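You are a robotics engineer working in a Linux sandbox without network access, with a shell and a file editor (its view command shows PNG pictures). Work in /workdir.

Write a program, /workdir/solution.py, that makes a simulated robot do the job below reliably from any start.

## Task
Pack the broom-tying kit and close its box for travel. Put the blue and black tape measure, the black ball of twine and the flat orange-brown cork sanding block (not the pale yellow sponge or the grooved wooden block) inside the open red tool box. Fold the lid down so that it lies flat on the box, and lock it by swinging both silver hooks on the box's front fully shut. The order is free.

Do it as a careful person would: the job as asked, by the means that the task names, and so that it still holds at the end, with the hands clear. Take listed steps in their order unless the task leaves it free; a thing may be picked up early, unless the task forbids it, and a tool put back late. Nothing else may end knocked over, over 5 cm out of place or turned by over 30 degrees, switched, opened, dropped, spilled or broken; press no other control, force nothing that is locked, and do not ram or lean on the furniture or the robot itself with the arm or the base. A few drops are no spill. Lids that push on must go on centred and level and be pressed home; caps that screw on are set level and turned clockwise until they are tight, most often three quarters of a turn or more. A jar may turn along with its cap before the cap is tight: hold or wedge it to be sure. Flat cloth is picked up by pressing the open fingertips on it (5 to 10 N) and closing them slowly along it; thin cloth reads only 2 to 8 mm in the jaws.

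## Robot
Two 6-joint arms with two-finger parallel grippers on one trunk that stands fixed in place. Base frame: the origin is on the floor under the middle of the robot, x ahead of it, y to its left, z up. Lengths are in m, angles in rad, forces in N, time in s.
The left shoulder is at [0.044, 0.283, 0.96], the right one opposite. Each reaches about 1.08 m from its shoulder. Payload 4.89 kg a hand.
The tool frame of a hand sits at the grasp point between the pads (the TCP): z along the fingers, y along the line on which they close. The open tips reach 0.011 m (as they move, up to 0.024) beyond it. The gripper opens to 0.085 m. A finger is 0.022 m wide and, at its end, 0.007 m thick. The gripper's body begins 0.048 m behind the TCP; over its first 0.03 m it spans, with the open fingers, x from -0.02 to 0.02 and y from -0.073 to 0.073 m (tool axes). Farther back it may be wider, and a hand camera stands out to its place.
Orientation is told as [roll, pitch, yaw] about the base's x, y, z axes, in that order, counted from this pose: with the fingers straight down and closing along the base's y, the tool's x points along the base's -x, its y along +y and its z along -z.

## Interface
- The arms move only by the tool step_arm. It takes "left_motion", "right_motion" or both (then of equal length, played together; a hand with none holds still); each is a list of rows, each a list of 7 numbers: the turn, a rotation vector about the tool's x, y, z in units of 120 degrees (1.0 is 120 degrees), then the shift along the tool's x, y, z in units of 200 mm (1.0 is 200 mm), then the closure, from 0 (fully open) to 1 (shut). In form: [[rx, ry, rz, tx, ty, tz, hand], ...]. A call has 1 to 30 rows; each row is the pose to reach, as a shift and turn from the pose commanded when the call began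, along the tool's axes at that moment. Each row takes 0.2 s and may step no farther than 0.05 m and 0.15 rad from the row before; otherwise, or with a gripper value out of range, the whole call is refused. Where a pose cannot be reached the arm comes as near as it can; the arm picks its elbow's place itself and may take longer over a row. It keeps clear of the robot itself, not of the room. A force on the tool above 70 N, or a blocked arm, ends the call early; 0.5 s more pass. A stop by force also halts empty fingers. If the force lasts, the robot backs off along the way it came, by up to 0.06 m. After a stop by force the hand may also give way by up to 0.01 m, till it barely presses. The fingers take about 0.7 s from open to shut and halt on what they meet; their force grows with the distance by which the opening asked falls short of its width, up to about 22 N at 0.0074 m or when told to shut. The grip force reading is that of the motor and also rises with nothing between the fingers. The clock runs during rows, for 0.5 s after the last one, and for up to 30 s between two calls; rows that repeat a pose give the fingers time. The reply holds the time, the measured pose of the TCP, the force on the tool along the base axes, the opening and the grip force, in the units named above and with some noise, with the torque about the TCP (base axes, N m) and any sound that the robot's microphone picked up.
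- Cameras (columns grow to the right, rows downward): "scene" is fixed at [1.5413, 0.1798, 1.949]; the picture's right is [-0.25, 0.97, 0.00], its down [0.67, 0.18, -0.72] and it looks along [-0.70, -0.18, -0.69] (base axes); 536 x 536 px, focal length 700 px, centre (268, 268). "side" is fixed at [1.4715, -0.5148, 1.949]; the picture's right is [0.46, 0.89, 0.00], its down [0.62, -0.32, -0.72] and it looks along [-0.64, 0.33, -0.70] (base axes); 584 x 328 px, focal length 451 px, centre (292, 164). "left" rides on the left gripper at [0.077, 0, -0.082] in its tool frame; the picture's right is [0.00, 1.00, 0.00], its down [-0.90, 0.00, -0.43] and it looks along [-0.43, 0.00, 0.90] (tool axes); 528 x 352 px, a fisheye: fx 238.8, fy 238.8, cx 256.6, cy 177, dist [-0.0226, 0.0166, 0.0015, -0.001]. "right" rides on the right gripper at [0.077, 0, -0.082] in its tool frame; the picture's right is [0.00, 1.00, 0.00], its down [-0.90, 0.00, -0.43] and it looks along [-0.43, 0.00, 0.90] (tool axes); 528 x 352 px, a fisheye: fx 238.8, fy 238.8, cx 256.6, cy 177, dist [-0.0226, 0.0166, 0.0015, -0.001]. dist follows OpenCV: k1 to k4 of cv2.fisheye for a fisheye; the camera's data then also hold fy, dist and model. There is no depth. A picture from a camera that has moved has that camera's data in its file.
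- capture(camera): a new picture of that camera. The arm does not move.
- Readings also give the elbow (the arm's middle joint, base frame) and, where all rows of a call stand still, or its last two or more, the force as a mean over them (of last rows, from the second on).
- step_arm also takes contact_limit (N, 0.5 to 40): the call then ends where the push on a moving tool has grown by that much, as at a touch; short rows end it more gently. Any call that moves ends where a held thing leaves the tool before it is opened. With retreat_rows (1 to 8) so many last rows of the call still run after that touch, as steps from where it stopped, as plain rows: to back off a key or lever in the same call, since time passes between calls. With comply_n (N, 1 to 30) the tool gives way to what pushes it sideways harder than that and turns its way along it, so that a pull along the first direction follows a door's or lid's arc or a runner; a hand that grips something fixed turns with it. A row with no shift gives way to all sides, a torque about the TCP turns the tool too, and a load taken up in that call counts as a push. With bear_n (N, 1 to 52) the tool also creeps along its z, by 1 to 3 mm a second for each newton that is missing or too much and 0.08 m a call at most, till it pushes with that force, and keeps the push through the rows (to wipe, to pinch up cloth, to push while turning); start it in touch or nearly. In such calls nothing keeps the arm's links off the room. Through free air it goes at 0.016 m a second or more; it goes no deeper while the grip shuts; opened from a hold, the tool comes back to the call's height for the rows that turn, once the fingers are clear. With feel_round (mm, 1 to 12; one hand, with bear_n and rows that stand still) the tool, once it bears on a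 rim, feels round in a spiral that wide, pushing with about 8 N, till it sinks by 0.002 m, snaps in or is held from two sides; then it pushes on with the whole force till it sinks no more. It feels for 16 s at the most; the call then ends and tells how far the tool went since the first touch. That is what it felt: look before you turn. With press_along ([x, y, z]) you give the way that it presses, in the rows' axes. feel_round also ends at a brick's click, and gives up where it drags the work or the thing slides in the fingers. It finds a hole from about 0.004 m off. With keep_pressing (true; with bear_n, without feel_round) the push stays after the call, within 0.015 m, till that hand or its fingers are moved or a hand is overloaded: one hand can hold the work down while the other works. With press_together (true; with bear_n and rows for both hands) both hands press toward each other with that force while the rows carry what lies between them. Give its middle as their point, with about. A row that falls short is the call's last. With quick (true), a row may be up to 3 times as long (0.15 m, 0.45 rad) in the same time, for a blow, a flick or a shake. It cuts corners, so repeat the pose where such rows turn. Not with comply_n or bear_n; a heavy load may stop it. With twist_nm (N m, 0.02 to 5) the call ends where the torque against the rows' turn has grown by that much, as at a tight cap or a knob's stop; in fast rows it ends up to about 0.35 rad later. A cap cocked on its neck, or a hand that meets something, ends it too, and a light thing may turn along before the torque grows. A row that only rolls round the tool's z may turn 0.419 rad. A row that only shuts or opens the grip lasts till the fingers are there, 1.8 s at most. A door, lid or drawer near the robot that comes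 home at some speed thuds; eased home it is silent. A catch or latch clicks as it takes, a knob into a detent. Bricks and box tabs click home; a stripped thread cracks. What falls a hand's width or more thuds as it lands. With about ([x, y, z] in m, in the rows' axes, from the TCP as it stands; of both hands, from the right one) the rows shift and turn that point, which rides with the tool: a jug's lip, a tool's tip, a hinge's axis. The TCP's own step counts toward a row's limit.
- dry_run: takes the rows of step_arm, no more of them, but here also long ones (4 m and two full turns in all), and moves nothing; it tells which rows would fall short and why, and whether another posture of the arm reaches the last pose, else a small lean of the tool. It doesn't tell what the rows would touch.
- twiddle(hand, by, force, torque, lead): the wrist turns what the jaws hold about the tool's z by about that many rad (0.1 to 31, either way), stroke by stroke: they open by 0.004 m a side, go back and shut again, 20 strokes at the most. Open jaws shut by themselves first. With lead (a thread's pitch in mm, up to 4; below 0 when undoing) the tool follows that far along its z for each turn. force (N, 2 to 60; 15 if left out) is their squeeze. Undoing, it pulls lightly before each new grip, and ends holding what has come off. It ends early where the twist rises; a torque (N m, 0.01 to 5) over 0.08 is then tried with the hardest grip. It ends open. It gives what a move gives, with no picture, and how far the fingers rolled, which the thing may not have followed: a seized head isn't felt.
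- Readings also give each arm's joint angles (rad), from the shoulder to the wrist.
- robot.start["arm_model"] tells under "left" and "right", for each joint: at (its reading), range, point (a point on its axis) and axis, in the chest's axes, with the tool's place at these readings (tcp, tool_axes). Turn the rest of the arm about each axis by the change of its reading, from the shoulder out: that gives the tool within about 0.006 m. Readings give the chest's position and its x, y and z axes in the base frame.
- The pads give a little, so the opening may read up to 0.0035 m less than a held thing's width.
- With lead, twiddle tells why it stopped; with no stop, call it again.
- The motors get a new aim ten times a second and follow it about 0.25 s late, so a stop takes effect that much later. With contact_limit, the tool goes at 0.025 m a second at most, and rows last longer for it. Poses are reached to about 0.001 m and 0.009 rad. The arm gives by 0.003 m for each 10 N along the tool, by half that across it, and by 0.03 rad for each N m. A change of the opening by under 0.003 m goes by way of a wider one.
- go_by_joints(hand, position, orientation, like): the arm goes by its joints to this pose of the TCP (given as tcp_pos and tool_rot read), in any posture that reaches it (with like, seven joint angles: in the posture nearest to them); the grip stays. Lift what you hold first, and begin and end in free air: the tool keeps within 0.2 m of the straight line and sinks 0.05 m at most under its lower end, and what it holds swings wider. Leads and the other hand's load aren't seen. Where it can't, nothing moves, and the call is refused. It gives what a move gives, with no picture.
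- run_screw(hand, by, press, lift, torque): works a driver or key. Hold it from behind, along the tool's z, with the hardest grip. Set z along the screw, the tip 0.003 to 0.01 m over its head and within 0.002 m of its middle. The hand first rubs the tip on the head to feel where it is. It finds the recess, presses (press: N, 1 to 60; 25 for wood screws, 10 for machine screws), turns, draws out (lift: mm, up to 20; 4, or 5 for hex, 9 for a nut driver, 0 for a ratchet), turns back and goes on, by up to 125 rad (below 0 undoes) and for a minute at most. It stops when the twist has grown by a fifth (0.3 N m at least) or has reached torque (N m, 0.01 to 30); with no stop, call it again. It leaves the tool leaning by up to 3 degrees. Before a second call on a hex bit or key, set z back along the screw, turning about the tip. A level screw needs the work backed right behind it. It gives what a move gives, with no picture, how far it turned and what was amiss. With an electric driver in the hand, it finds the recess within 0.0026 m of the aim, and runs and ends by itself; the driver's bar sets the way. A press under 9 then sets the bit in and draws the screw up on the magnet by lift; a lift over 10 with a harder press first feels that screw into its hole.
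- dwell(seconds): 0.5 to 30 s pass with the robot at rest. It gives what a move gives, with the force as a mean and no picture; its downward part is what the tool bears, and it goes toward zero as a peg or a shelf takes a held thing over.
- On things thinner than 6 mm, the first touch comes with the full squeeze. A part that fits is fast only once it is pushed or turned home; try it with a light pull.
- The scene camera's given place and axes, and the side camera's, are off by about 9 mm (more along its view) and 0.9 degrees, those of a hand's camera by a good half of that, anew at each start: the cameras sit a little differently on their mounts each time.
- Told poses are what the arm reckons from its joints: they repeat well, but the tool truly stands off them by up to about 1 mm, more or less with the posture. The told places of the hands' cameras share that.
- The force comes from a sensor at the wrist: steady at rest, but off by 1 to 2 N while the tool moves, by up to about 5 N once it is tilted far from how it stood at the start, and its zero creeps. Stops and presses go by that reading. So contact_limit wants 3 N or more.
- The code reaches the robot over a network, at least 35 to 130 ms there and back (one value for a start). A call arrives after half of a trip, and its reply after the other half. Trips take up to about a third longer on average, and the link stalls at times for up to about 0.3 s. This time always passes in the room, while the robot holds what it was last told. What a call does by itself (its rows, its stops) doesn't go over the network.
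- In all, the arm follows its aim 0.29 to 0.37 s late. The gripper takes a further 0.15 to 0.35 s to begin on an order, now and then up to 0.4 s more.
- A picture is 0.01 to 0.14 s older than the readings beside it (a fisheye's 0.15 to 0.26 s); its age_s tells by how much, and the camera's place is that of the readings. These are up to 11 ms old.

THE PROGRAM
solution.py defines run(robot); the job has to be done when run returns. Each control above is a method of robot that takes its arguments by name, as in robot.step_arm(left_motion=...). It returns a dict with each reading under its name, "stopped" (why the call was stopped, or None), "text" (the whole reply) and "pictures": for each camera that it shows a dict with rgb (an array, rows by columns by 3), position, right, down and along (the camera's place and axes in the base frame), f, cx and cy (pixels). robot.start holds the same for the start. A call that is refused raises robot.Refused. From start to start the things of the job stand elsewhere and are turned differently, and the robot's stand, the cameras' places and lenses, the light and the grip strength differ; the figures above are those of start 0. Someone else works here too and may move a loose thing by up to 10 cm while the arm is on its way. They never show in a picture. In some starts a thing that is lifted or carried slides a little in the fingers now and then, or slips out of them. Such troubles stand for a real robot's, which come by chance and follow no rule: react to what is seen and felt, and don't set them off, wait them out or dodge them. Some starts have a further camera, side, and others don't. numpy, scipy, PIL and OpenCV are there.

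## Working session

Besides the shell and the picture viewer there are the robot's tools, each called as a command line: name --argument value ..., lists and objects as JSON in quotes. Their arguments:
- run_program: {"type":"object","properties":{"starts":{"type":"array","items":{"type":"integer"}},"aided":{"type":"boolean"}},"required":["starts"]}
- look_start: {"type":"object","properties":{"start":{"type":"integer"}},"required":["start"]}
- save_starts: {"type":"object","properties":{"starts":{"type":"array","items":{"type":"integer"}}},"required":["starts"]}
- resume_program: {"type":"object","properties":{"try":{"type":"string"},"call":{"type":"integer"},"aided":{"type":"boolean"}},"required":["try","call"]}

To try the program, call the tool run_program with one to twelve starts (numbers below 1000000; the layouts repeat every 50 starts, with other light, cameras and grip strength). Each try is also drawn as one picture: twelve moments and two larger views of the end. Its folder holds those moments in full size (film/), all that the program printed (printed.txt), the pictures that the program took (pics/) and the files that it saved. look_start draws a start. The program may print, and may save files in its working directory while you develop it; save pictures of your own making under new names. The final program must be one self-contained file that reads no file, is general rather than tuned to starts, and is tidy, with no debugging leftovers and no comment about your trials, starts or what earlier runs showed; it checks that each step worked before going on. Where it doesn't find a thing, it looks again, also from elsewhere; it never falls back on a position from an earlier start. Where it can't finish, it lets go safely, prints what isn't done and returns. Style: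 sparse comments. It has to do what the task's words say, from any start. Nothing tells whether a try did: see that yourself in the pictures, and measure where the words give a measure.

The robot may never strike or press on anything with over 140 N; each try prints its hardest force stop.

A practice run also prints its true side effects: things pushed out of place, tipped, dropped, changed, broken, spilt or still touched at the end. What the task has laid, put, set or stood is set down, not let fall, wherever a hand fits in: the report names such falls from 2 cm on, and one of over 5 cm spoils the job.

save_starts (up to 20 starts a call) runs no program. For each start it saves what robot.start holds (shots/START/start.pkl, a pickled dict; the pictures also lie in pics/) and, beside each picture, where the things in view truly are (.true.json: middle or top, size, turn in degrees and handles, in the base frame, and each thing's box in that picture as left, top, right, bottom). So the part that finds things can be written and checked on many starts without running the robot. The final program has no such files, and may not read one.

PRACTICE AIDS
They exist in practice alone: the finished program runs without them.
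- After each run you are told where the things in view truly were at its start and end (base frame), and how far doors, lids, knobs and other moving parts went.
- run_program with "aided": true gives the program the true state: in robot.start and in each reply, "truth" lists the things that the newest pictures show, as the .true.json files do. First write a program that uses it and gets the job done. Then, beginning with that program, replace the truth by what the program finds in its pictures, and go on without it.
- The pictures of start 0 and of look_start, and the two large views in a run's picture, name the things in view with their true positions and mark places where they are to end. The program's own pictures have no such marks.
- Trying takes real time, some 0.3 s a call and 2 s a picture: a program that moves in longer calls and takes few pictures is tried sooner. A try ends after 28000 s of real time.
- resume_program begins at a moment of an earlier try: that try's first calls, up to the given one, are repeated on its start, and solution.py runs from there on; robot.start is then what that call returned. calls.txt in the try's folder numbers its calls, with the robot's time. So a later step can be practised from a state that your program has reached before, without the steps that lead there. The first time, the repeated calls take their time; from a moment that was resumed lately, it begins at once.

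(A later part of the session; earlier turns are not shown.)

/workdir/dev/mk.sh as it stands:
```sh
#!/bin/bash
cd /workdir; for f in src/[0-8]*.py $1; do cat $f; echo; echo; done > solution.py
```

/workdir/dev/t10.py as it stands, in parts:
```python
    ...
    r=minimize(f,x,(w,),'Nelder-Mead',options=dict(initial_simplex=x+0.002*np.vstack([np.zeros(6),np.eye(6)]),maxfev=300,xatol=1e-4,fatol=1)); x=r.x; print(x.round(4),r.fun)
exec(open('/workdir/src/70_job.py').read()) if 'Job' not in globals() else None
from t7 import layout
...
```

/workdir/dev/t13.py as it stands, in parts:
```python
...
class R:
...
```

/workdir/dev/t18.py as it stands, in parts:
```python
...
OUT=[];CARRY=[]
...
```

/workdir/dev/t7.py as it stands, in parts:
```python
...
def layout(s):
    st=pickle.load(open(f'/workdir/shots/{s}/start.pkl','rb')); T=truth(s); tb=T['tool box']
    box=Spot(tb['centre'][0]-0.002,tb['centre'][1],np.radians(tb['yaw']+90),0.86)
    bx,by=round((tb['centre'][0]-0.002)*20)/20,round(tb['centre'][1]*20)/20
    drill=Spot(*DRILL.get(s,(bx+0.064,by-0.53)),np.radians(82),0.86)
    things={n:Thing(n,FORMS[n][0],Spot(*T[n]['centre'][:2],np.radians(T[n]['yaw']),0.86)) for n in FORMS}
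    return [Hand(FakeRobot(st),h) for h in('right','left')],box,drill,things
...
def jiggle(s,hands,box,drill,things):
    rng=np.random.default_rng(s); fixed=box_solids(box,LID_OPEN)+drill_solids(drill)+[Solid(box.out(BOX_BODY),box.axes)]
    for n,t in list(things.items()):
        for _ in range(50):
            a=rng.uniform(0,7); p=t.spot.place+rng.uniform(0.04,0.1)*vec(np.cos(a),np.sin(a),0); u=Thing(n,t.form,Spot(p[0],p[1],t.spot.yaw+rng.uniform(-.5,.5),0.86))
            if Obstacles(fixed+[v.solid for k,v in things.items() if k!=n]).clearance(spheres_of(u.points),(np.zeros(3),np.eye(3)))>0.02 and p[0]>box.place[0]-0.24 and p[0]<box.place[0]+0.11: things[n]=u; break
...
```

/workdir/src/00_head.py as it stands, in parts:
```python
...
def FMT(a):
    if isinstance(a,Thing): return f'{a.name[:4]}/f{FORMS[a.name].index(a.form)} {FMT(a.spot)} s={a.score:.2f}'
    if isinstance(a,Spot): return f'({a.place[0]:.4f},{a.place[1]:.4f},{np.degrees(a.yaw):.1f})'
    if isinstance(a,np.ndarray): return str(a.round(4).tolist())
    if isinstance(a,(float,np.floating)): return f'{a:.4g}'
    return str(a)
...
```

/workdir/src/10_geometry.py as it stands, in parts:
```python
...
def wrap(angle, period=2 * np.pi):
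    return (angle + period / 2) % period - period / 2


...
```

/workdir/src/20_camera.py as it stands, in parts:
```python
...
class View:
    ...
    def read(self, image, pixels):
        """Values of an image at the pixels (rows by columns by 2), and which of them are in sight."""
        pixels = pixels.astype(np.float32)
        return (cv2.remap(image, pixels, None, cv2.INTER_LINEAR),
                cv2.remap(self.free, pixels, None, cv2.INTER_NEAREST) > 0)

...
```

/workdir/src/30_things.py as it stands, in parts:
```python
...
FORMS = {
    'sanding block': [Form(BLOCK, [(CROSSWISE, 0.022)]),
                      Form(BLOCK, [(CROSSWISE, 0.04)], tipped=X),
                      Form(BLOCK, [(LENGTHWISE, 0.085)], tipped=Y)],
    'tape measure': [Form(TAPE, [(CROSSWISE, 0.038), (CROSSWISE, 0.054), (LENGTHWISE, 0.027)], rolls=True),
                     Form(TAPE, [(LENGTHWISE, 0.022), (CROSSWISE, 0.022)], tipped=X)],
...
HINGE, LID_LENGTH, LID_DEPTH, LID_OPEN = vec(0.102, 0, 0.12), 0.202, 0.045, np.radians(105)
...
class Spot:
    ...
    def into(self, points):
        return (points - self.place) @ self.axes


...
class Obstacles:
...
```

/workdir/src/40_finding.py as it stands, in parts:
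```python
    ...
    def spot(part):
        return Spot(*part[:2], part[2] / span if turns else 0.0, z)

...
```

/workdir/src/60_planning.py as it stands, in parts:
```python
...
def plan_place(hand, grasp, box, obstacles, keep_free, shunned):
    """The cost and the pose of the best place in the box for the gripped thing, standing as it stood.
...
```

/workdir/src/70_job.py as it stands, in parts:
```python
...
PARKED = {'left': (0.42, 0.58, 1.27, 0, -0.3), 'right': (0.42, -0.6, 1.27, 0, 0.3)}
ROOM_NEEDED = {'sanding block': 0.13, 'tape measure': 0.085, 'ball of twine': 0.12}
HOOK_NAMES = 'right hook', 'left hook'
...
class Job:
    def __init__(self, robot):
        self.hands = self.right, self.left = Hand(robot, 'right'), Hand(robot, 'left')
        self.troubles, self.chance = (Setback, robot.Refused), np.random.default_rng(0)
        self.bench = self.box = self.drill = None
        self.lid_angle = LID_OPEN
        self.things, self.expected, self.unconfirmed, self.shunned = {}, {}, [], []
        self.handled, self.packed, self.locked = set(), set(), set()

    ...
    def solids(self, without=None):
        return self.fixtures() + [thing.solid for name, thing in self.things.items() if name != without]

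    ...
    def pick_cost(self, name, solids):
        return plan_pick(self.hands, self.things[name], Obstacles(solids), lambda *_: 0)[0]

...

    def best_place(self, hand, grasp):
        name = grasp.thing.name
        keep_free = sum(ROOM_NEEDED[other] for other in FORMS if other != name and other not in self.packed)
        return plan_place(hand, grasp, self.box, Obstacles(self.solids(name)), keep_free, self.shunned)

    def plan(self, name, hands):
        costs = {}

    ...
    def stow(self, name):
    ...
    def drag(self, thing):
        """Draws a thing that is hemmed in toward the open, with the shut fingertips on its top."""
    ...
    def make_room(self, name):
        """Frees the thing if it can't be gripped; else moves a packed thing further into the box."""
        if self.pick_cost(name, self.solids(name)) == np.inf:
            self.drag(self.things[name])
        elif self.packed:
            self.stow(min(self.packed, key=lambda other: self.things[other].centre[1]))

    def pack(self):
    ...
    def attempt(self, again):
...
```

```bash
cd /workdir; cat src/40_finding.py src/50_arm.py; cat dev/t18.py dev/lib.py dev/tr.sh
```

```text
# ---------------------------------------------------------------- finding things in the pictures

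def ramp(values, low, high):
    return np.clip((values - low) / (high - low), 0, 1)


def redness(tone):
    return ramp(tone[..., 1], 0.2, 0.5) * ramp(tone[..., 2] - 0.5 * tone[..., 1], 0.1, -0.05)


def purpleness(tone):
    return ramp(tone[..., 1] - tone[..., 2], 0.1, 0.2) * ramp(tone[..., 2], -0.05, -0.12) * ramp(tone[..., 1], 0.35, 0.25)


def corkness(tone):
    return ramp(tone[..., 1] + tone[..., 2], 0.15, 0.4) * ramp(tone[..., 2], 0.05, 0.2) * ramp(tone[..., 0], -0.5, -0.1)


def blueness(tone):
    return ramp(-tone[..., 1] - tone[..., 2], 0.25, 0.55) * ramp(-tone[..., 2], 0.12, 0.3)


def darkness(tone):
    return ramp(-tone[..., 0], 0.15, 0.9) * ramp(tone[..., 1], 0.3, 0.15)


def drop_in(measure):
    return lambda inside, outside: measure(inside) - measure(outside)


def soften(step, scale):
    return step / (np.abs(step) + scale)


def dark_edge(inside, outside):
    step = outside - inside
    colour = np.abs(step[..., 1]) * redness(outside) + np.maximum(step[..., 1] + step[..., 2] - 0.1, 0) * 0.5
    return soften(step[..., 0] * (1 - redness(outside)) + colour, 0.15) * ramp(inside[..., 1], 0.6, 0.3)


def red_edge(inside, outside):
    return soften(inside[..., 1] - outside[..., 1], 0.6) * redness(inside)


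def cork_edge(inside, outside):
    step = inside - outside
    return soften(step[..., 2] + step[..., 1] * (1 - 2 * redness(outside)) + 0.2 * np.abs(step[..., 0]), 0.15)


def edge_score(views, bodies, width, count=48):
    """How well the outlines of the bodies, each (points, edge measure), lie on edges in the pictures."""
    total, seen = 0.0, 0.0
    for points, measure in bodies:
        tones, in_sight = [], []
        middle = points.mean(0)
        for view in views:
            pixels, normals = view.outline(points, count)
            normals *= width * max(1, 0.33 / np.linalg.norm(middle - view.place))
            tone, free = view.read(view.tone, np.array([pixels - normals, pixels + normals]))
            tones.append(tone)
            in_sight.append(free.all(0))
        in_sight = np.concatenate(in_sight)
        total += measure(*np.concatenate(tones, 1))[in_sight].sum()
        seen += in_sight.sum()
    return total / (seen + 0.15 * count * len(bodies))


def placed(spot, bodies):
    return [(spot.out(points), measure) for points, measure in bodies]


def fit(views, bodies, start, stages, turns=True, pull=0.0):
    """Moves a spot till the bodies' outlines lie on edges. `stages` lists (edge width in pixels, step in m);
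    `pull` holds it near the start where the pictures leave it free."""
    span = max(np.abs(points[:, :2]).max() for points, _ in bodies)
    x, z, n = vec(*start.place[:2], start.yaw * span), start.place[2], 3 if turns else 2

    def spot(part):
        return Spot(*part[:2], part[2] / span if turns else 0.0, z)

    def misfit(part, width):
        return pull * ((part[:2] - start.place[:2]) ** 2).sum() - edge_score(views, placed(spot(part), bodies), width)

    for width, step in stages:
        best = minimize(misfit, x[:n], (width,), 'Nelder-Mead', options=dict(
            initial_simplex=x[:n] + step * np.vstack([np.zeros(n), np.eye(n)]), xatol=step / 10, fatol=1, maxfev=80))
        x[:n] = best.x
    return spot(x), -best.fun


def from_above(views, grid, obstacles=None):
    """For each picture, its tones at the points of a level grid and which of these points it shows."""
    layers = [view.sample(view.tone, grid) for view in views]
    if obstacles:
        coarse = grid[::2, ::2]
        for view, (_, seen) in zip(views, layers):
            hidden = obstacles.hide(view.place, coarse.reshape(-1, 3)).reshape(coarse.shape[:2])
            seen &= ~hidden.repeat(2, 0).repeat(2, 1)[:grid.shape[0], :grid.shape[1]]
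    return layers


def consensus(layers, measure):
    """At each point of the grid, how strongly the pictures that show it agree on the measure."""
    return sum(measure(tone) * seen for tone, seen in layers) / np.maximum(sum(seen for _, seen in layers), 2)


def peaks(score, grid, radius, floor, most):
    top = (score >= cv2.dilate(score, np.ones((2 * radius + 1,) * 2))) & (score > floor)
    return grid[top][np.argsort(-score[top])][:most]


def box_bodies(lid_angle):
    parts = [BOX_BODY, swung_lid(LID, lid_angle)]
    return [(part, red_edge) for part in (parts if lid_angle else [np.vstack(parts)])]


def find_box(views, bench, lid_angle):
    grid = plane_grid(*WORK_AREA, bench + BOX_HEIGHT / 2, 0.005)
    red = consensus(from_above(views, grid), redness) > 0.75
    count, labels, stats, _ = cv2.connectedComponentsWithStats(red.astype(np.uint8))
    if count < 2:
        return None, 0.0
    points = grid[labels == 1 + stats[1:, cv2.CC_STAT_AREA].argmax()]
    x, y = np.percentile(points[:, 0], 3) + BOX_HALF[0], np.median(points[:, 1])
    return max((fit(views, box_bodies(lid_angle), Spot(x, y, yaw, bench), ((12, 0.02), (4, 0.005), (1.5, 0.002)))
                for yaw in (-0.25, 0, 0.25)), key=lambda found: found[1])


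def hook_angle(view, box, pivot):
    """The angle at which the edges of a hook's arm show best on the red wall, or None."""
    edges = [(-0.0125, z, -1) for z in np.linspace(0, 0.042, 22)] + [(-0.0045, z, 1) for z in np.linspace(0.014, 0.042, 14)]
    angles, shifts = np.radians(np.arange(-15, 76)), np.arange(-0.005, 0.0051, 0.0005)
    red = []
    for offset in (0.0012, -0.0012):
        points = np.array([[(0, y + outward * offset + shift, z) for y, z, outward in edges] for shift in shifts])
        swung = np.vstack([points @ spin(X, angle).T for angle in angles])
        tone, seen = view.sample(view.tone, box.out(pivot + swung))
        red.append(np.where(seen, ramp(tone[..., 1], 0.1, 1.0), 0))
    contrast = (red[0] - red[1]).mean(1).reshape(len(angles), -1).max(1)
    DBG[:] = [contrast.max()]
    return angles[contrast.argmax()] if contrast.max() > 0.1 else None


def find_drill(views, bench):
    grid = plane_grid(*WORK_AREA, bench + DRILL_AXIS[2], 0.005)
    bodies = [(DRILL_HOUSING, drop_in(purpleness)), (DRILL_CHUCK, dark_edge), (DRILL_BATTERY, dark_edge)]
    purple = blur(consensus(from_above(views, grid), purpleness), 5)
    spots = [Spot(x + dx, y + dy, yaw, bench) for x, y, _ in peaks(purple, grid, 15, 0.15, 1)
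             for dx, dy in itertools.product(np.linspace(-0.04, 0.04, 5), repeat=2) for yaw in np.arange(16) * np.pi / 8]
    spots.sort(key=lambda spot: -edge_score(views, placed(spot, bodies), 7, 24))
    drill, score = max((fit(views, bodies, spot, ((6, 0.012), (3, 0.005))) for spot in spots[:8]),
                       key=lambda found: found[1], default=(None, 0.0))
    DBG[:] = [score]
    return drill if score > 0.25 else None


class Thing:
    def __init__(self, name, form, spot, score=0.0, views=()):
        self.name, self.form, self.spot, self.score, self.views = name, form, spot, score, list(views)
        self.points = spot.out(form.points)
        self.centre = spot.place + form.size[2] / 2 * Z
        self.solid = Solid(self.points, spot.axes)


def apart(a, b):
    """How far any corner of a thing differs between two findings."""
    return np.linalg.norm(a.centre - b.centre if a.form.round else a.points - b.points, axis=-1).max()


def clear_views(views, obstacles, place, share=0.55):
    """The nearest pictures in which a thing standing at the place would be well in sight."""
    clear = []
    for view in sorted(views, key=lambda view: np.linalg.norm(view.place - place)):
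        if len(clear) < 5 and np.linalg.norm(view.place - place) < 0.65:
            view = view.past(obstacles, place + 0.03 * Z)
            if view.read(view.tone, view.outline(place + 0.8 * BALL, 24)[0][None])[1].mean() > share:
                clear.append(view)
    return clear


def colour_match(name, views, points):
    """From 0 to 1: how well what lies within the outline is coloured like the named thing."""
    tones = [np.zeros((1, 3))]
    for view in views:
        pixels, _ = view.outline(points, 48)
        tone, seen = view.read(view.tone, np.linspace(pixels.mean(0), pixels, 14)[2:-1])
        tones.append(tone[seen])
    cork, blue, dark, red = (f(np.concatenate(tones)).mean() for f in (corkness, blueness, darkness, redness))
    DBG[:] = [round(float(x), 2) for x in (cork, blue, dark, red)]
    if name == 'sanding block':
        return ramp(cork, 0.35, 0.8)
    plain = ramp(cork + red, 0.4, 0.15) * ramp(dark, 0.03, 0.15)
    return plain * (ramp(blue, 0.0, 0.04) if name == 'tape measure' else ramp(blue, 0.1, 0.03))


def edge_of(name):
    return cork_edge if name == 'sanding block' else dark_edge


def fit_thing(name, form, views, start):
    spot, score = fit(views, [(form.points, edge_of(name))], start, ((4, 0.008), (2, 0.003)), not form.round)
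    return Thing(name, form, spot, score, views)


def search_at(name, form, views, place):
    spots = [Spot(place[0] + dx, place[1] + dy, yaw, place[2])
             for dx, dy in itertools.product((-0.012, 0, 0.012), repeat=2)
             for yaw in np.arange(1 if form.round else 8) * np.pi / 8]
    spots.sort(key=lambda spot: -edge_score(views, [(spot.out(form.points), edge_of(name))], 5, 32))
    found = [fit_thing(name, form, views, spot) for spot in spots[:3]]
    for thing in found:
        thing.score *= colour_match(name, views, thing.points) * (1 if len(views) > 1 else 0.6)
    return max(found, key=lambda thing: thing.score)


def likely_places(views, bench, obstacles):
    """For each thing, the places where the pictures agree on its colour."""
    grid = plane_grid(*WORK_AREA, bench + 0.025, 0.005)
    layers, free = from_above(views, grid, obstacles), obstacles.distances(grid) > 0.008
    cork, blue, dark = (consensus(layers, measure) for measure in (corkness, blueness, darkness))
    scores = {'sanding block': blur(cork, 4), 'tape measure': 5 * blur(blue, 4),
              'ball of twine': blur(dark, 3) - blur(dark, 12)}
    return {name: peaks(score * free, grid, 7, 0.04, 7) for name, score in scores.items()}


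def sightings(name, places, views, box, obstacles):
    """The named thing as it might stand at each of the places, on the bench or in the box."""
    found = []
    for place in places:
        place[2] = box.place[2] + BOX_FLOOR * inside(box, place)
        clear = clear_views(views, obstacles, place)
        found += [search_at(name, form, clear, place) for form in FORMS[name] if clear]
    return [thing for thing in found if obstacles.distances(thing.centre) > 0.005]
# ---------------------------------------------------------------- arms

class Chain:
    """Kinematics of one arm, from the robot's own arm model."""
    JOINTS = [0, 1, 3, 4, 5, 6]
    RAISED = vec(0, -0.1, 1.35, 1.45, np.pi / 2, 0)

    def __init__(self, model, chest):
        self.at, limits, self.points, self.axes = (
            np.array(model[key], float)[self.JOINTS] for key in ('at', 'range', 'point', 'axis'))
        self.low = np.maximum(limits[:, 0] + 0.1, (-9, -9, 0.3, -9, 0.3, -9))
        self.high = np.minimum(limits[:, 1] - 0.1, (9, 9, 9, 9, np.pi - 0.3, 9))
        self.points += chest
        self.axes /= np.linalg.norm(self.axes, axis=1, keepdims=True)
        self.tcp = np.array(model['tcp']) + chest
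        self.tool = Rotation.from_matrix(np.array(model['tool_axes']).T).as_matrix()

    def forward(self, q):
        """The tool's pose, and a point on each joint's axis with that axis."""
        turn, shift, points, axes = np.eye(3), np.zeros(3), [], []
        for point, axis, angle in zip(self.points, self.axes, q - self.at):
            points.append(turn @ point + shift)
            axes.append(turn @ axis)
            turn = turn @ spin(axis, angle)
            shift = points[-1] - turn @ point
        return (turn @ self.tcp + shift, turn @ self.tool), np.array(points), np.array(axes)

    def within_reach(self, pose):
        return np.linalg.norm(pose[0] - WRIST_BEHIND * pose[1][:, 2] - self.points[0]) < 0.915

    def inverse(self, pose, q=None):
        """Joint angles that reach the pose with some play at every joint, or None."""
        if not self.within_reach(pose):
            return None
        q = vec(0, 0.3, 1.5, 1.3, np.pi / 2, 0) if q is None else q
        for _ in range(20):
            (place, tool), points, axes = self.forward(q)
            error = np.r_[pose[0] - place, 0.3 * tool @ turn_between(tool, pose[1])]
            if np.abs(error).max() < 3e-4:
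                return q if self.low[5] < q[5] < self.high[5] else None
            jacobian = np.vstack([np.cross(axes, place - points).T, 0.3 * axes.T])
            change = jacobian.T @ np.linalg.solve(jacobian @ jacobian.T + 1e-4 * np.eye(6), error)
            q = q + change / max(1, np.abs(change[:5]).max() / 0.5)
            q = np.r_[np.clip(q, self.low, self.high)[:5], wrap(q[5])]
        return None

    def follow(self, way):
        """Joint angles for each of the poses, if the arm can go through them without a flip."""
        joints = []
        for pose in way:
            q = self.inverse(pose, joints[-1] if joints else None)
            if q is None or joints and np.abs(q - joints[-1]).max() > 1.5:
                return None
            joints.append(q)
        return joints

    def raised(self, q, share):
        """The posture q, drawn up and in by that share."""
        return q + share * (self.RAISED - q) * (0, 1, 1, 1, 1, 0)

    def links(self, q):
        """The tool's pose, and the arm's bends from the elbow to the wrist."""
        pose, points, _ = self.forward(q)
        return pose, np.array([*points[2:5], pose[0] - WRIST_BEHIND * pose[1][:, 2]])


def interpolate(start, way, step, turn):
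    poses = []
    for (p0, r0), (p1, r1) in zip([start] + way, way):
        swing = turn_between(r0, r1)
        n = max(1, int(np.ceil(max(np.linalg.norm(p1 - p0) / step, np.linalg.norm(swing) / turn))))
        poses += [(p0 + (p1 - p0) * k / n, r0 @ Rotation.from_rotvec(swing * k / n).as_matrix())
                  for k in range(1, n + 1)]
    return poses


def paced(way, step, turn):
    """The way in even strides, whatever the spacing of its poses."""
    fine, poses = interpolate(way[0], way[1:], step / 8, turn / 8), [way[0]]
    for pose, ahead in zip(fine, fine[1:]):
        place, axes = poses[-1]
        if np.linalg.norm(ahead[0] - place) > step or np.linalg.norm(turn_between(axes, ahead[1])) > turn:
            poses.append(pose)
    return poses[1:] + way[-1:]


class Hand:
    def __init__(self, robot, name):
        self.robot, self.name, self.reply = robot, name, robot.start
        self.chain = Chain(robot.start['arm_model'][name], np.array(robot.start['chest position']))
        self.camera = Camera()
        self.closure = float(np.clip(1 - self.opening / MAX_OPENING, 0, 1))
        self.load = None

    def reading(self, key):
        return np.array(self.reply[f'{self.name}_{key}'], float)

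    @property
    def pose(self):
        return self.reading('tcp_pos'), tool_axes(*self.reading('tool_rot'))

    @property
    def joints(self):
        return self.reading('joint angles')[Chain.JOINTS]

    @property
    def opening(self):
        return float(self.reading('grip_width'))

    def play(self, poses, **options):
        """Runs through the poses, one a row. False if the arm was stopped or fell short."""
        place, axes = self.pose
        for i in range(0, len(poses), 24):
            part = poses[i:i + 24]
            rows = [np.r_[turn_between(axes, r) / np.radians(120), (p - place) @ axes / 0.2, self.closure].tolist()
                    for p, r in part]
            self.reply = self.robot.step_arm(**{self.name + '_motion': rows}, **options)
            TRACE(self, options)
            if self.reply['stopped'] or 'out of reach' in self.reply['text']:
                return False
            place, axes = part[-1]
        return True

    def move(self, way, step=0.035, turn=0.12, **options):
        poses = interpolate(self.pose, list(way), step, turn)
        return self.play(poses + poses[-1:], **options)

    def back_off(self, distance):
        place, axes = self.pose
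        self.move([(place - distance * axes[:, 2], axes)], step=0.015)

    def set_opening(self, width):
        self.closure = float(np.clip(1 - width / MAX_OPENING, 0, 1))
        self.play([self.pose] * 4)

    def look(self):
        picture = self.robot.capture(camera=self.name)['pictures'][self.name]
        SAVE(self)
        return View(picture, self.camera, gripper_parts(self.opening) + ([] if self.load is None else [self.load]))
from lib import *
from t7 import layout, jiggle
src=open('/workdir/dev/t13.py').read(); exec(src[src.index('class R:'):src.index('seen=set()')])
OUT=[];CARRY=[]
def cs(c):
    hi=c[(c[:,2]>0.965)&(c[:,4]<0.5)]
    return f'c{len(c)}/hi{len(hi)}'+(f'/x{hi[:,0].min():.2f}/r{hi[:,3].mean():.1f}/z{c[:,2].max()-0.86:.2f}' if len(hi) else '')
class FV:
    def past(s,*a): return s
Hand.look=lambda s:FV()
def NOTE(*a):
    if a[0]=='route': a[1][1] and OUT.append(f'R{a[1][0]}/{a[1][1]}')
    if a[0]=='plan': OUT.append(f'{a[1][:4]}:{a[2][0]},r{min(a[7],.099)*1000:.0f}')
    if a[0]=='carry': OUT.append('NOCARRY' if a[1] is None else cs(a[1])); CARRY.append(a[1])
    if a[0]=='SETBACK': OUT.append(f'!!{a[1]}')
Job.survey=lambda s:[s.pictures(h,[viewpoint(*p) for p in VIEWPOINTS[h.name]]) for h in (s.left,s.right)]
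Job.find_things=lambda s,v:True; Job.close_up=lambda s,h,t,k=0:[]
_mr=Job.drag
def mr(s,t):
    P=[]; pl=Hand.play
    def rec(h,poses,**o):
        if 'bear_n' in o: P.append(poses[-1][0]-h.pose[0])
        return pl(h,poses,**o)
    Hand.play=rec
    try: _mr(s,t)
    finally: Hand.play=pl
    OUT.append(f'DRAG{np.round(P,3).tolist()}')
    if P: s.note(Thing(t.name,t.form,Spot(*(t.spot.place+P[0])[:2],t.spot.yaw,0.86)))
Job.drag=mr
def fit_thing(n,f,v,sp): return Thing(n,f,sp,0.7)
def hook_angle(*a): return 0.001
import lib; lib.NOTE,lib.fit_thing,lib.hook_angle=NOTE,fit_thing,hook_angle
_pick=Job.grip; _play=Hand.play
def pick(s,h,g): h.w=g.width; _pick(s,h,g)
def play2(s,poses,**o):
    if o.get('contact_limit')==3.5: poses=[shifted(poses[-1],0.012*Z)]
    r=_play(s,poses,**o)
    if getattr(s,'w',0) and (1-s.closure)*MAX_OPENING<s.w: s.reply[s.name+'_grip_width']=s.w
    return r
_rel=Job.release
def rel(s,h,w): _rel(s,h,w); h.w=0
Job.grip=pick; Hand.play=play2; Job.release=rel
import io,contextlib
PP=plan_place
if __name__=='__main__':
  for s in map(int,sys.argv[1:]):
    L=layout(s%50)
    if s>=50: jiggle(s,*L)
    if os.environ.get('NEED'): ROOM_NEEDED.update({k:0.001 for k in ROOM_NEEDED}); lib.plan_place=(lambda f:lambda h,g,b,o,k,s:f(h,g,b,o,0.13 if inside(b,g.thing.centre) else 0,s))(PP)
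    hands,box,drill,things=L; OUT.clear(); t=time.time()
    j=Job(R(hands[0].robot.start)); j.box,j.drill,j.bench,j.things=box,drill,0.86,things
    with contextlib.redirect_stdout(io.StringIO()) as f: j.work()
    extra=[l for l in f.getvalue().split('\n') if l and not l.startswith(('Done','Setback'))]
    print(s,*OUT[:12],*extra[:4],round(time.time()-t),flush=True)
import glob,json,os,sys,pickle,time
import numpy as np,cv2
sys.path.insert(0,'/workdir/dev')
from mont import mont
from summ import truth
for _f in sorted(glob.glob('/workdir/src/[0-8]*.py')): exec(compile(open(_f).read(),_f,'exec'))
def load(f,camera=None,opening=0.085):
    d=json.load(open(f.replace('.png','.json'))); d['rgb']=cv2.imread(f)[...,::-1].copy()
    v=View(d,camera or Camera(),gripper_parts(opening)); v.file=f; return v
def loadrun(run):
    M={h:Camera() for h in('left','right')}
    return {h:[load(f,M[h]) for f in sorted(glob.glob(f'/workdir/runs/{run}/pics/*_{h}.png'))] for h in M},M
def bgr(v): return np.clip(v.rgb[...,::-1],0,255).astype(np.uint8).copy()
def wire(im,v,pts,col=(0,255,0),k=1,off=(0,0)):
    # pts: 8 corners from corners()
    for a in range(8):
        for b in (1,2,4):
            if a&b: continue
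            line(im,v,pts[a],pts[a|b],col,k,off)
def line(im,v,a,b,col=(0,255,0),k=1,off=(0,0)):
    p=(v.project(np.linspace(a,b,12))-off+0.5)*k-0.5
    cv2.polylines(im,[np.round(p*8).astype(np.int32)],False,col,1,cv2.LINE_AA,3)
def crop(v,c,w,h,k,gain=1):
    p=np.round(v.project(np.array(c,float))).astype(int)-(w//2,h//2)
    im=cv2.warpAffine(np.clip(bgr(v)*float(gain),0,255).astype(np.uint8),np.array([[1,0,-p[0]],[0,1,-p[1]]],float),(w,h))
    return cv2.resize(im,None,fx=k,fy=k,interpolation=cv2.INTER_CUBIC),p
DRILL={0:(0.814,-0.38),1:(0.814,-0.38),5:(0.814,-0.43),14:(0.814,-0.33),19:(0.714,-0.38),22:(0.714,-0.38),26:(0.714,-0.38),29:(0.714,-0.329),32:(0.714,-0.38),38:(0.764,-0.43)}
def calrun(s,run='004'):
    V,M=loadrun(f'{run}_start{s}'); f=f'/workdir/dev/cal/{run}_{s}.pkl'
    if not os.path.exists(f):
        t=time.time(); h,n=calibrate(V['left'][1:6]+V['right'][1:6],[M['left'],M['right']])
        print('cal',s,round(h,4),n,round(time.time()-t,1),M['left'].neutral.round(2),M['right'].neutral.round(2))
        pickle.dump((h,{k:(M[k].mount,M[k].neutral) for k in M}),open(f,'wb'))
    h,d=pickle.load(open(f,'rb'))
    for k in V:
        M[k].mount,M[k].neutral=d[k]
        for v in V[k]: v.update()
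    return h,V
S4=[0,1,5,14,19,22,26,29,32,38]
def draw(im,v,pts,col=(0,255,0),k=1,off=(0,0)):
    p,n=v.outline(pts,80); p=(p-off+0.5)*k-0.5
    for q in p: cv2.circle(im,tuple(np.round(q*8).astype(int)),4,col,-1,cv2.LINE_AA,3)
def looks(run):
    """views of a run as the program saw them"""
    d=f'/workdir/runs/{run}' if os.path.exists(f'/workdir/runs/{run}') else glob.glob(f'/workdir/runs/{run}*')[0]
    L=pickle.load(open(d+'/looks.pkl','rb')); fs=[f for f in sorted(glob.glob(d+'/pics/*.png'),key=lambda f:int(os.path.basename(f).split('_')[0])) if not os.path.basename(f).startswith('000_')]
    C={h:Camera() for h in('left','right')}
    for n,o,l,m,t in L: C[n].mount,C[n].neutral=m,t
    class Lazy:
        def __init__(s): s.c={}; s.L=L; s.fs=fs
        def __len__(s): return len(L)
        def __getitem__(s,i):
            if isinstance(i,slice): return [s[k] for k in range(*i.indices(len(L)))]
            i%=len(L)
            if i not in s.c:
                n,o,l,_,_=L[i]; f=fs[i]; assert f.endswith(n+'.png'),(f,n)
                p=json.load(open(f.replace('.png','.json'))); p['rgb']=cv2.imread(f)[...,::-1].copy()
                s.c[i]=View(p,C[n],gripper_parts(o)+([] if l is None else [l])); s.c[i].file=f
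            return s.c[i]
    return Lazy()
def notes(run):
    """(index of the last look, text) for each note"""
    d=f'/workdir/runs/{run}'; out=[]; k=-1
    for l in open(d+'/trace.txt'):
        if l.startswith('# look'): k=int(l.split()[2])
        elif l.startswith('#'): out.append((k,l[2:].strip()))
    return out
def spot_in(text,z=0.8606):
    import re
    x,y,a=map(float,re.search(r'\(([-\d.]+),([-\d.]+),([-\d.]+)\)',text).groups()); return Spot(x,y,np.radians(a),z)
#!/bin/bash
# notes and stops of runs
for d in "$@"; do echo "== $d"; grep -v "^# look" $d/trace.txt | grep -E "^#|stopped|heard|left the|leaves|reach" | sed -e 's/: the force on the tool changed.*/ TOUCH/' -e "s/{'contact_limit': /L/" | cut -c1-${W:-170}; done
```

```bash
cd /workdir; export OMP_NUM_THREADS=1 OPENBLAS_NUM_THREADS=1; dev/mk.sh; cat dev/t7.py | head -50; cd dev; cat > t23.py <<'EOF'
from t18 import *
import t18, lib
s=int(sys.argv[1])
L=layout(s%50)
if s>=50: jiggle(s,*L)
hands,box,drill,things=L
print('box',FMT(box))
for t in things.values(): print(FMT(t))
_note=Job.note
def note(j,t):
    print('   note',t.name,box.into(t.centre).round(3),np.degrees(wrap(t.spot.yaw-box.yaw)).round(), 'ymin',(box.into(t.points)[:,1].min()+0.2).round(3)); _note(j,t)
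Job.note=note
j=Job(R(hands[0].robot.start)); j.box,j.drill,j.bench,j.things=box,drill,0.86,things
for k in range(int(sys.argv[2])):
    try: j.attempt(k>0); break
    except Setback as e: print(e)
print(*OUT)
EOF
timeout 550 python t23.py 36 2
```

```text
from lib import *
class FakeRobot:
    def __init__(s,st): s.start=st
def layout(s):
    st=pickle.load(open(f'/workdir/shots/{s}/start.pkl','rb')); T=truth(s); tb=T['tool box']
    box=Spot(tb['centre'][0]-0.002,tb['centre'][1],np.radians(tb['yaw']+90),0.86)
    bx,by=round((tb['centre'][0]-0.002)*20)/20,round(tb['centre'][1]*20)/20
    drill=Spot(*DRILL.get(s,(bx+0.064,by-0.53)),np.radians(82),0.86)
    things={n:Thing(n,FORMS[n][0],Spot(*T[n]['centre'][:2],np.radians(T[n]['yaw']),0.86)) for n in FORMS}
    return [Hand(FakeRobot(st),h) for h in('right','left')],box,drill,things
def sim(hands,box,drill,things):
    out=[];left=list(things); fixed=box_solids(box,LID_OPEN)+drill_solids(drill)
    obs=lambda n:Obstacles(fixed+[t.solid for k,t in things.items() if k!=n])
    def hindered(n):
        c1=min(plan_pick(hands,things[n],obs(n),lambda *a:0)[0],20); c0=min(plan_pick(hands,things[n],Obstacles(fixed),lambda *a:0)[0],20)
        return c1-1.2*c0
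    while left:
        n=min(left,key=hindered) if len(left)>1 else left[0]; left.remove(n); O=obs(n); cache={}
        def pc(hand,g):
            k=hand.name,round(g.width,2),g.tilt
            if k not in cache: cache[k]=plan_place(hand,g,box,O,sum(things[k].form.size[:2].min()+0.05 for k in left))[0]
            return cache[k]
        c,hand,g=plan_pick(hands,things[n],O,pc)
        if g is None: out.append(f'{n[:4]} FAIL'); things.pop(n); continue
        c2,pose=plan_place(hand,g,box,O,sum(things[k].form.size[:2].min()+0.05 for k in left))
        if pose is None: out.append(f'{n[:4]} NOPLACE'); things.pop(n); continue
        P=g.load@pose[1].T+pose[0]; things[n].solid=Solid(P,spin(Z,np.arctan2(pose[1][1,1],pose[1][0,1]))); m=box.into(P.mean(0))
        r2=min(O.clearance(spheres_of(g.load),pose),O.clearance(body_of(g.width+RELEASE),pose))
        out.append(f"{n[:4]} {hand.name[0]} w{g.width*1000:.0f} t{np.degrees(g.tilt):.0f} r{min(g.room*1000,99):.0f}/{r2*1000:.0f} c{c:.1f} @{m[0]*100:.0f},{m[1]*100:.0f}")
    return ' | '.join(out)
def jiggle(s,hands,box,drill,things):
    rng=np.random.default_rng(s); fixed=box_solids(box,LID_OPEN)+drill_solids(drill)+[Solid(box.out(BOX_BODY),box.axes)]
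    for n,t in list(things.items()):
        for _ in range(50):
            a=rng.uniform(0,7); p=t.spot.place+rng.uniform(0.04,0.1)*vec(np.cos(a),np.sin(a),0); u=Thing(n,t.form,Spot(p[0],p[1],t.spot.yaw+rng.uniform(-.5,.5),0.86))
            if Obstacles(fixed+[v.solid for k,v in things.items() if k!=n]).clearance(spheres_of(u.points),(np.zeros(3),np.eye(3)))>0.02 and p[0]>box.place[0]-0.24 and p[0]<box.place[0]+0.11: things[n]=u; break
if __name__=='__main__':
  for s in map(int,sys.argv[1:]):
    t=time.time(); L=layout(s%50)
    if s>=50: jiggle(s,*L)
    print(s,sim(*L),round(time.time()-t,1),flush=True)
box (0.7500,0.1500,0.0)
sand/f0 (0.5570,-0.1830,-148.0) s=0.00
tape/f0 (0.6600,-0.3440,-87.0) s=0.00
ball/f0 (0.5440,-0.3850,146.0) s=0.00
   note ball of twine [0.015 0.06  0.039] 0.0 ymin 0.222
   note tape measure [ 0.    -0.04   0.037] 90.0 ymin 0.124
   note tape measure [ 0.    -0.04   0.037] 90.0 ymin 0.124
no room for the sanding block
   note tape measure [ 0.    -0.04   0.037] 90.0 ymin 0.124
no room for the sanding block
ball:r,r36 c29/hi10/x0.59/r0.0/z0.19 tape:r,r57 c37/hi5/x0.70/r0.1/z0.20 tape:r,r30 c6/hi0 tape:r,r30 c6/hi0
```

```bash
cd /workdir; export OMP_NUM_THREADS=1 OPENBLAS_NUM_THREADS=1; python - <<'EOF'
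import re
p='src/70_job.py'; s=open(p).read()
s=s.replace("""        name = grasp.thing.name
        keep_free = sum(ROOM_NEEDED[other] for other in FORMS if other != name and other not in self.packed)
        return plan_place(hand, grasp, self.box, Obstacles(self.solids(name)), keep_free, self.shunned)
""","""        name = grasp.thing.name
        done = self.packed_from_left()
        done = done[:done.index(name)] if name in done else done
        keep_free = sum(ROOM_NEEDED[other] + self.spare_room for other in FORMS if other not in done + [name])
        return plan_place(hand, grasp, self.box, Obstacles(self.solids(name)), keep_free, self.shunned)
""")
s=s.replace("""    def best_place(self, hand, grasp):
""","""    def packed_from_left(self):
        return sorted(self.packed, key=lambda name: -self.things[name].centre[1])

    def best_place(self, hand, grasp):
""")
s=s.replace("""        \"\"\"Frees the thing if it can't be gripped; else moves a packed thing further into the box.\"\"\"
        if self.pick_cost(name, self.solids(name)) == np.inf:
            self.drag(self.things[name])
        elif self.packed:
            self.stow(min(self.packed, key=lambda other: self.things[other].centre[1]))
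""","""        \"\"\"Frees the thing if it can't be gripped; else moves what is packed further into the box.\"\"\"
        if self.pick_cost(name, self.solids(name)) == np.inf:
            self.drag(self.things[name])
        else:
            self.spare_room += 0.015
            for other in self.packed_from_left():
                self.stow(other)
""")
s=s.replace("        self.lid_angle = LID_OPEN\n        self.things,","        self.lid_angle, self.spare_room = LID_OPEN, 0.0\n        self.things,")
open(p,'w').write(s)
EOF
cd dev; timeout 550 python t23.py 36 2
```

```text
box (0.7500,0.1500,0.0)
sand/f0 (0.5570,-0.1830,-148.0) s=0.00
tape/f0 (0.6600,-0.3440,-87.0) s=0.00
ball/f0 (0.5440,-0.3850,146.0) s=0.00
   note ball of twine [0.015 0.06  0.039] 0.0 ymin 0.222
   note tape measure [ 0.    -0.04   0.037] 90.0 ymin 0.124
   note ball of twine [0.    0.12  0.039] 45.0 ymin 0.283
   note tape measure [ 0.    -0.02   0.037] 90.0 ymin 0.144
no room for the sanding block
   note sanding block [ 0.015 -0.12   0.019] 45.0 ymin 0.019
ball:r,r36 c29/hi10/x0.59/r0.0/z0.19 tape:r,r57 c37/hi5/x0.70/r0.1/z0.20 ball:l,r22 c11/hi0 tape:r,r30 c6/hi0 sand:r,r91 c35/hi6/x0.74/r0.0/z0.19
```

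```bash
cd /workdir; export OMP_NUM_THREADS=1 OPENBLAS_NUM_THREADS=1; sed -i "s/ROOM_NEEDED = {'sanding block': 0.13,/ROOM_NEEDED = {'sanding block': 0.14,/" src/70_job.py; cd dev; (python t18.py $(seq 0 19) > a.txt 2>&1 &) ; timeout 570 python t18.py $(seq 20 39) > b.txt 2>&1; sleep 5; cat a.txt b.txt
```

```text
0 sand:r,r15 R0.02/0.12 c31/hi12/x0.77/r0.0/z0.18 tape:r,r52 c39/hi6/x0.75/r0.0/z0.20 ball:r,r63 c20/hi5/x0.71/r0.0/z0.19 15
1 sand:l,r29 c33/hi6/x0.55/r0.0/z0.19 tape:r,r72 c46/hi5/x0.74/r0.0/z0.19 ball:r,r65 c16/hi5/x0.76/r0.0/z0.19 9
2 sand:r,r35 c26/hi6/x0.51/r0.0/z0.19 tape:r,r50 c22/hi5/x0.72/r0.0/z0.20 ball:r,r99 c27/hi5/x0.70/r0.0/z0.19 16
3 tape:l,r15 c42/hi6/x0.67/r0.5/z0.19 sand:r,r38 c44/hi21/x0.59/r0.0/z0.22 ball:r,r99 c16/hi5/x0.67/r0.0/z0.19 18
4 tape:r,r31 c25/hi7/x0.64/r0.0/z0.22 sand:r,r95 c26/hi6/x0.70/r0.0/z0.22 ball:r,r49 c26/hi5/x0.73/r0.0/z0.19 10
5 sand:r,r9 c26/hi5/x0.74/r0.0/z0.18 tape:r,r26 c14/hi5/x0.74/r0.0/z0.20 ball:r,r68 c25/hi5/x0.74/r0.0/z0.19 16
6 sand:r,r41 c17/hi6/x0.46/r0.0/z0.19 tape:r,r42 c25/hi5/x0.64/r0.0/z0.19 ball:r,r49 c16/hi5/x0.67/r0.0/z0.19 22
7 sand:r,r34 c17/hi5/x0.63/r0.0/z0.18 tape:r,r39 c24/hi5/x0.64/r0.0/z0.19 ball:r,r99 c31/hi5/x0.64/r0.0/z0.19 13
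8 sand:r,r24 c26/hi6/x0.60/r0.0/z0.19 tape:r,r22 c34/hi5/x0.71/r0.0/z0.20 ball:r,r99 c20/hi6/x0.69/r0.0/z0.19 21
9 tape:r,r32 c28/hi8/x0.46/r0.2/z0.21 sand:r,r32 c26/hi5/x0.60/r0.0/z0.18 ball:r,r68 c23/hi4/x0.61/r0.0/z0.19 10
10 tape:r,r22 R0.02/0.12 c22/hi5/x0.60/r0.0/z0.20 sand:r,r30 c46/hi6/x0.46/r0.0/z0.19 ball:r,r99 c17/hi5/x0.64/r0.0/z0.19 12
11 tape:r,r31 c31/hi8/x0.63/r0.2/z0.20 sand:r,r99 c29/hi5/x0.61/r0.0/z0.18 ball:r,r99 c31/hi5/x0.61/r0.0/z0.19 15
12 sand:r,r13 c23/hi5/x0.60/r0.0/z0.19 tape:r,r39 c40/hi5/x0.53/r0.0/z0.20 ball:r,r96 c25/hi5/x0.70/r0.0/z0.19 14
13 tape:r,r56 c23/hi6/x0.52/r0.0/z0.21 sand:r,r29 c30/hi5/x0.66/r0.0/z0.18 ball:r,r99 c26/hi5/x0.69/r0.0/z0.19 9
14 sand:l,r25 c18/hi6/x0.58/r0.0/z0.19 ball:r,r32 c42/hi20/x0.71/r0.0/z0.19 tape:l,r20 c14/hi5/x0.76/r0.0/z0.20 11
15 tape:r,r23 c19/hi10/x0.57/r0.2/z0.20 sand:r,r65 c30/hi6/x0.65/r0.0/z0.18 ball:r,r99 c31/hi5/x0.63/r0.0/z0.19 14
16 sand:r,r64 c25/hi6/x0.58/r0.0/z0.18 tape:r,r24 c18/hi5/x0.60/r0.0/z0.20 ball:r,r86 c46/hi8/x0.58/r0.0/z0.19 19
17 sand:r,r92 c22/hi6/x0.67/r0.0/z0.22 tape:r,r34 c30/hi5/x0.53/r0.0/z0.20 ball:r,r99 c19/hi5/x0.67/r0.0/z0.19 17
18 tape:r,r50 c21/hi5/x0.68/r0.0/z0.19 sand:r,r69 c23/hi6/x0.55/r0.0/z0.18 ball:r,r99 c38/hi5/x0.65/r0.0/z0.19 13
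19 tape:l,r8 c24/hi10/x0.67/r0.3/z0.19 sand:r,r25 c15/hi5/x0.46/r0.0/z0.19 ball:r,r27 c34/hi7/x0.60/r0.0/z0.19 11
20 sand:r,r50 c29/hi7/x0.54/r0.0/z0.19 tape:r,r99 c36/hi5/x0.73/r0.0/z0.19 ball:r,r99 c19/hi6/x0.75/r0.0/z0.19 15
21 sand:l,r3 c20/hi5/x0.51/r0.0/z0.19 tape:r,r26 c26/hi6/x0.65/r0.0/z0.22 ball:r,r99 c25/hi5/x0.69/r0.0/z0.19 8
22 sand:l,r25 c32/hi5/x0.50/r0.0/z0.19 tape:r,r80 c47/hi6/x0.65/r0.0/z0.20 ball:r,r25 c22/hi5/x0.63/r0.0/z0.19 14
23 tape:r,r9 c20/hi10/x0.67/r0.7/z0.19 sand:r,r14 c34/hi9/x0.56/r0.0/z0.19 ball:r,r25 c17/hi4/x0.72/r0.0/z0.19 8
24 ball:r,r19 c16/hi4/x0.66/r0.0/z0.19 sand:r,r12 c21/hi5/x0.54/r0.0/z0.19 tape:r,r21 c24/hi5/x0.47/r0.3/z0.19 15
25 sand:l,r35 c48/hi5/x0.66/r0.0/z0.19 ball:r,r13 c37/hi7/x0.74/r0.0/z0.19 tape:r,r22 c19/hi5/x0.76/r0.0/z0.19 9
26 tape:r,r22 c34/hi10/x0.56/r0.0/z0.20 sand:r,r45 c45/hi6/x0.47/r0.0/z0.19 ball:r,r99 c18/hi5/x0.62/r0.0/z0.19 10
27 tape:l,r17 c37/hi8/x0.72/r0.6/z0.20 sand:r,r86 c38/hi6/x0.73/r0.0/z0.18 ball:r,r87 c21/hi5/x0.71/r0.0/z0.19 15
28 tape:l,r23 c41/hi5/x0.67/r0.1/z0.20 sand:r,r36 c19/hi9/x0.57/r0.0/z0.25 ball:r,r99 c26/hi6/x0.66/r0.0/z0.19 11
29 sand:l,r93 c28/hi5/x0.55/r0.0/z0.19 ball:r,r22 c31/hi7/x0.67/r0.0/z0.19 tape:r,r30 c12/hi6/x0.64/r0.7/z0.20 R0.02/0.12 26
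30 tape:r,r20 R0.02/0.12 c42/hi10/x0.56/r0.0/z0.20 sand:r,r18 c17/hi6/x0.44/r0.0/z0.19 ball:r,r99 c28/hi5/x0.66/r0.0/z0.19 14
31 sand:r,r8 c22/hi10/x0.69/r0.0/z0.18 tape:r,r99 c28/hi5/x0.68/r0.0/z0.19 ball:r,r99 c21/hi6/x0.69/r0.0/z0.19 17
32 tape:l,r6 R0.02/0.12 c28/hi8/x0.58/r1.0/z0.19 sand:r,r67 c15/hi5/x0.57/r0.0/z0.18 ball:r,r99 c25/hi5/x0.62/r0.0/z0.19 19
33 sand:r,r25 c30/hi6/x0.45/r0.0/z0.19 tape:r,r81 c30/hi5/x0.62/r0.0/z0.20 ball:r,r40 c29/hi6/x0.55/r0.0/z0.19 10
34 sand:r,r14 c15/hi6/x0.55/r0.0/z0.19 tape:r,r39 c30/hi5/x0.75/r0.0/z0.20 ball:r,r89 c26/hi5/x0.74/r0.0/z0.19 8
35 tape:l,r12 c29/hi4/x0.67/r1.0/z0.20 sand:r,r34 c20/hi6/x0.46/r0.0/z0.19 ball:r,r49 c30/hi5/x0.67/r0.0/z0.19 18
36 ball:r,r36 c29/hi10/x0.59/r0.0/z0.19 tape:r,r57 c37/hi5/x0.70/r0.1/z0.20 ball:l,r22 c11/hi0 tape:r,r25 c7/hi0 !!no room for the sanding block sand:r,r99 c28/hi5/x0.74/r0.0/z0.18 26
37 tape:l,r10 c32/hi8/x0.72/r1.0/z0.19 sand:r,r24 c28/hi9/x0.51/r0.0/z0.19 ball:r,r99 c34/hi5/x0.70/r0.0/z0.19 12
38 tape:l,r20 c35/hi6/x0.55/r0.0/z0.21 sand:r,r99 c21/hi6/x0.69/r0.0/z0.18 ball:r,r99 c23/hi7/x0.74/r0.0/z0.19 15
39 sand:r,r55 c23/hi6/x0.56/r0.0/z0.19 tape:r,r61 c21/hi5/x0.76/r0.0/z0.19 ball:r,r90 c22/hi5/x0.75/r0.0/z0.19 18
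```

```bash
cd /workdir; dev/mk.sh; tail -5 solution.py
```

```text
def run(robot):
    Job(robot).work()
```

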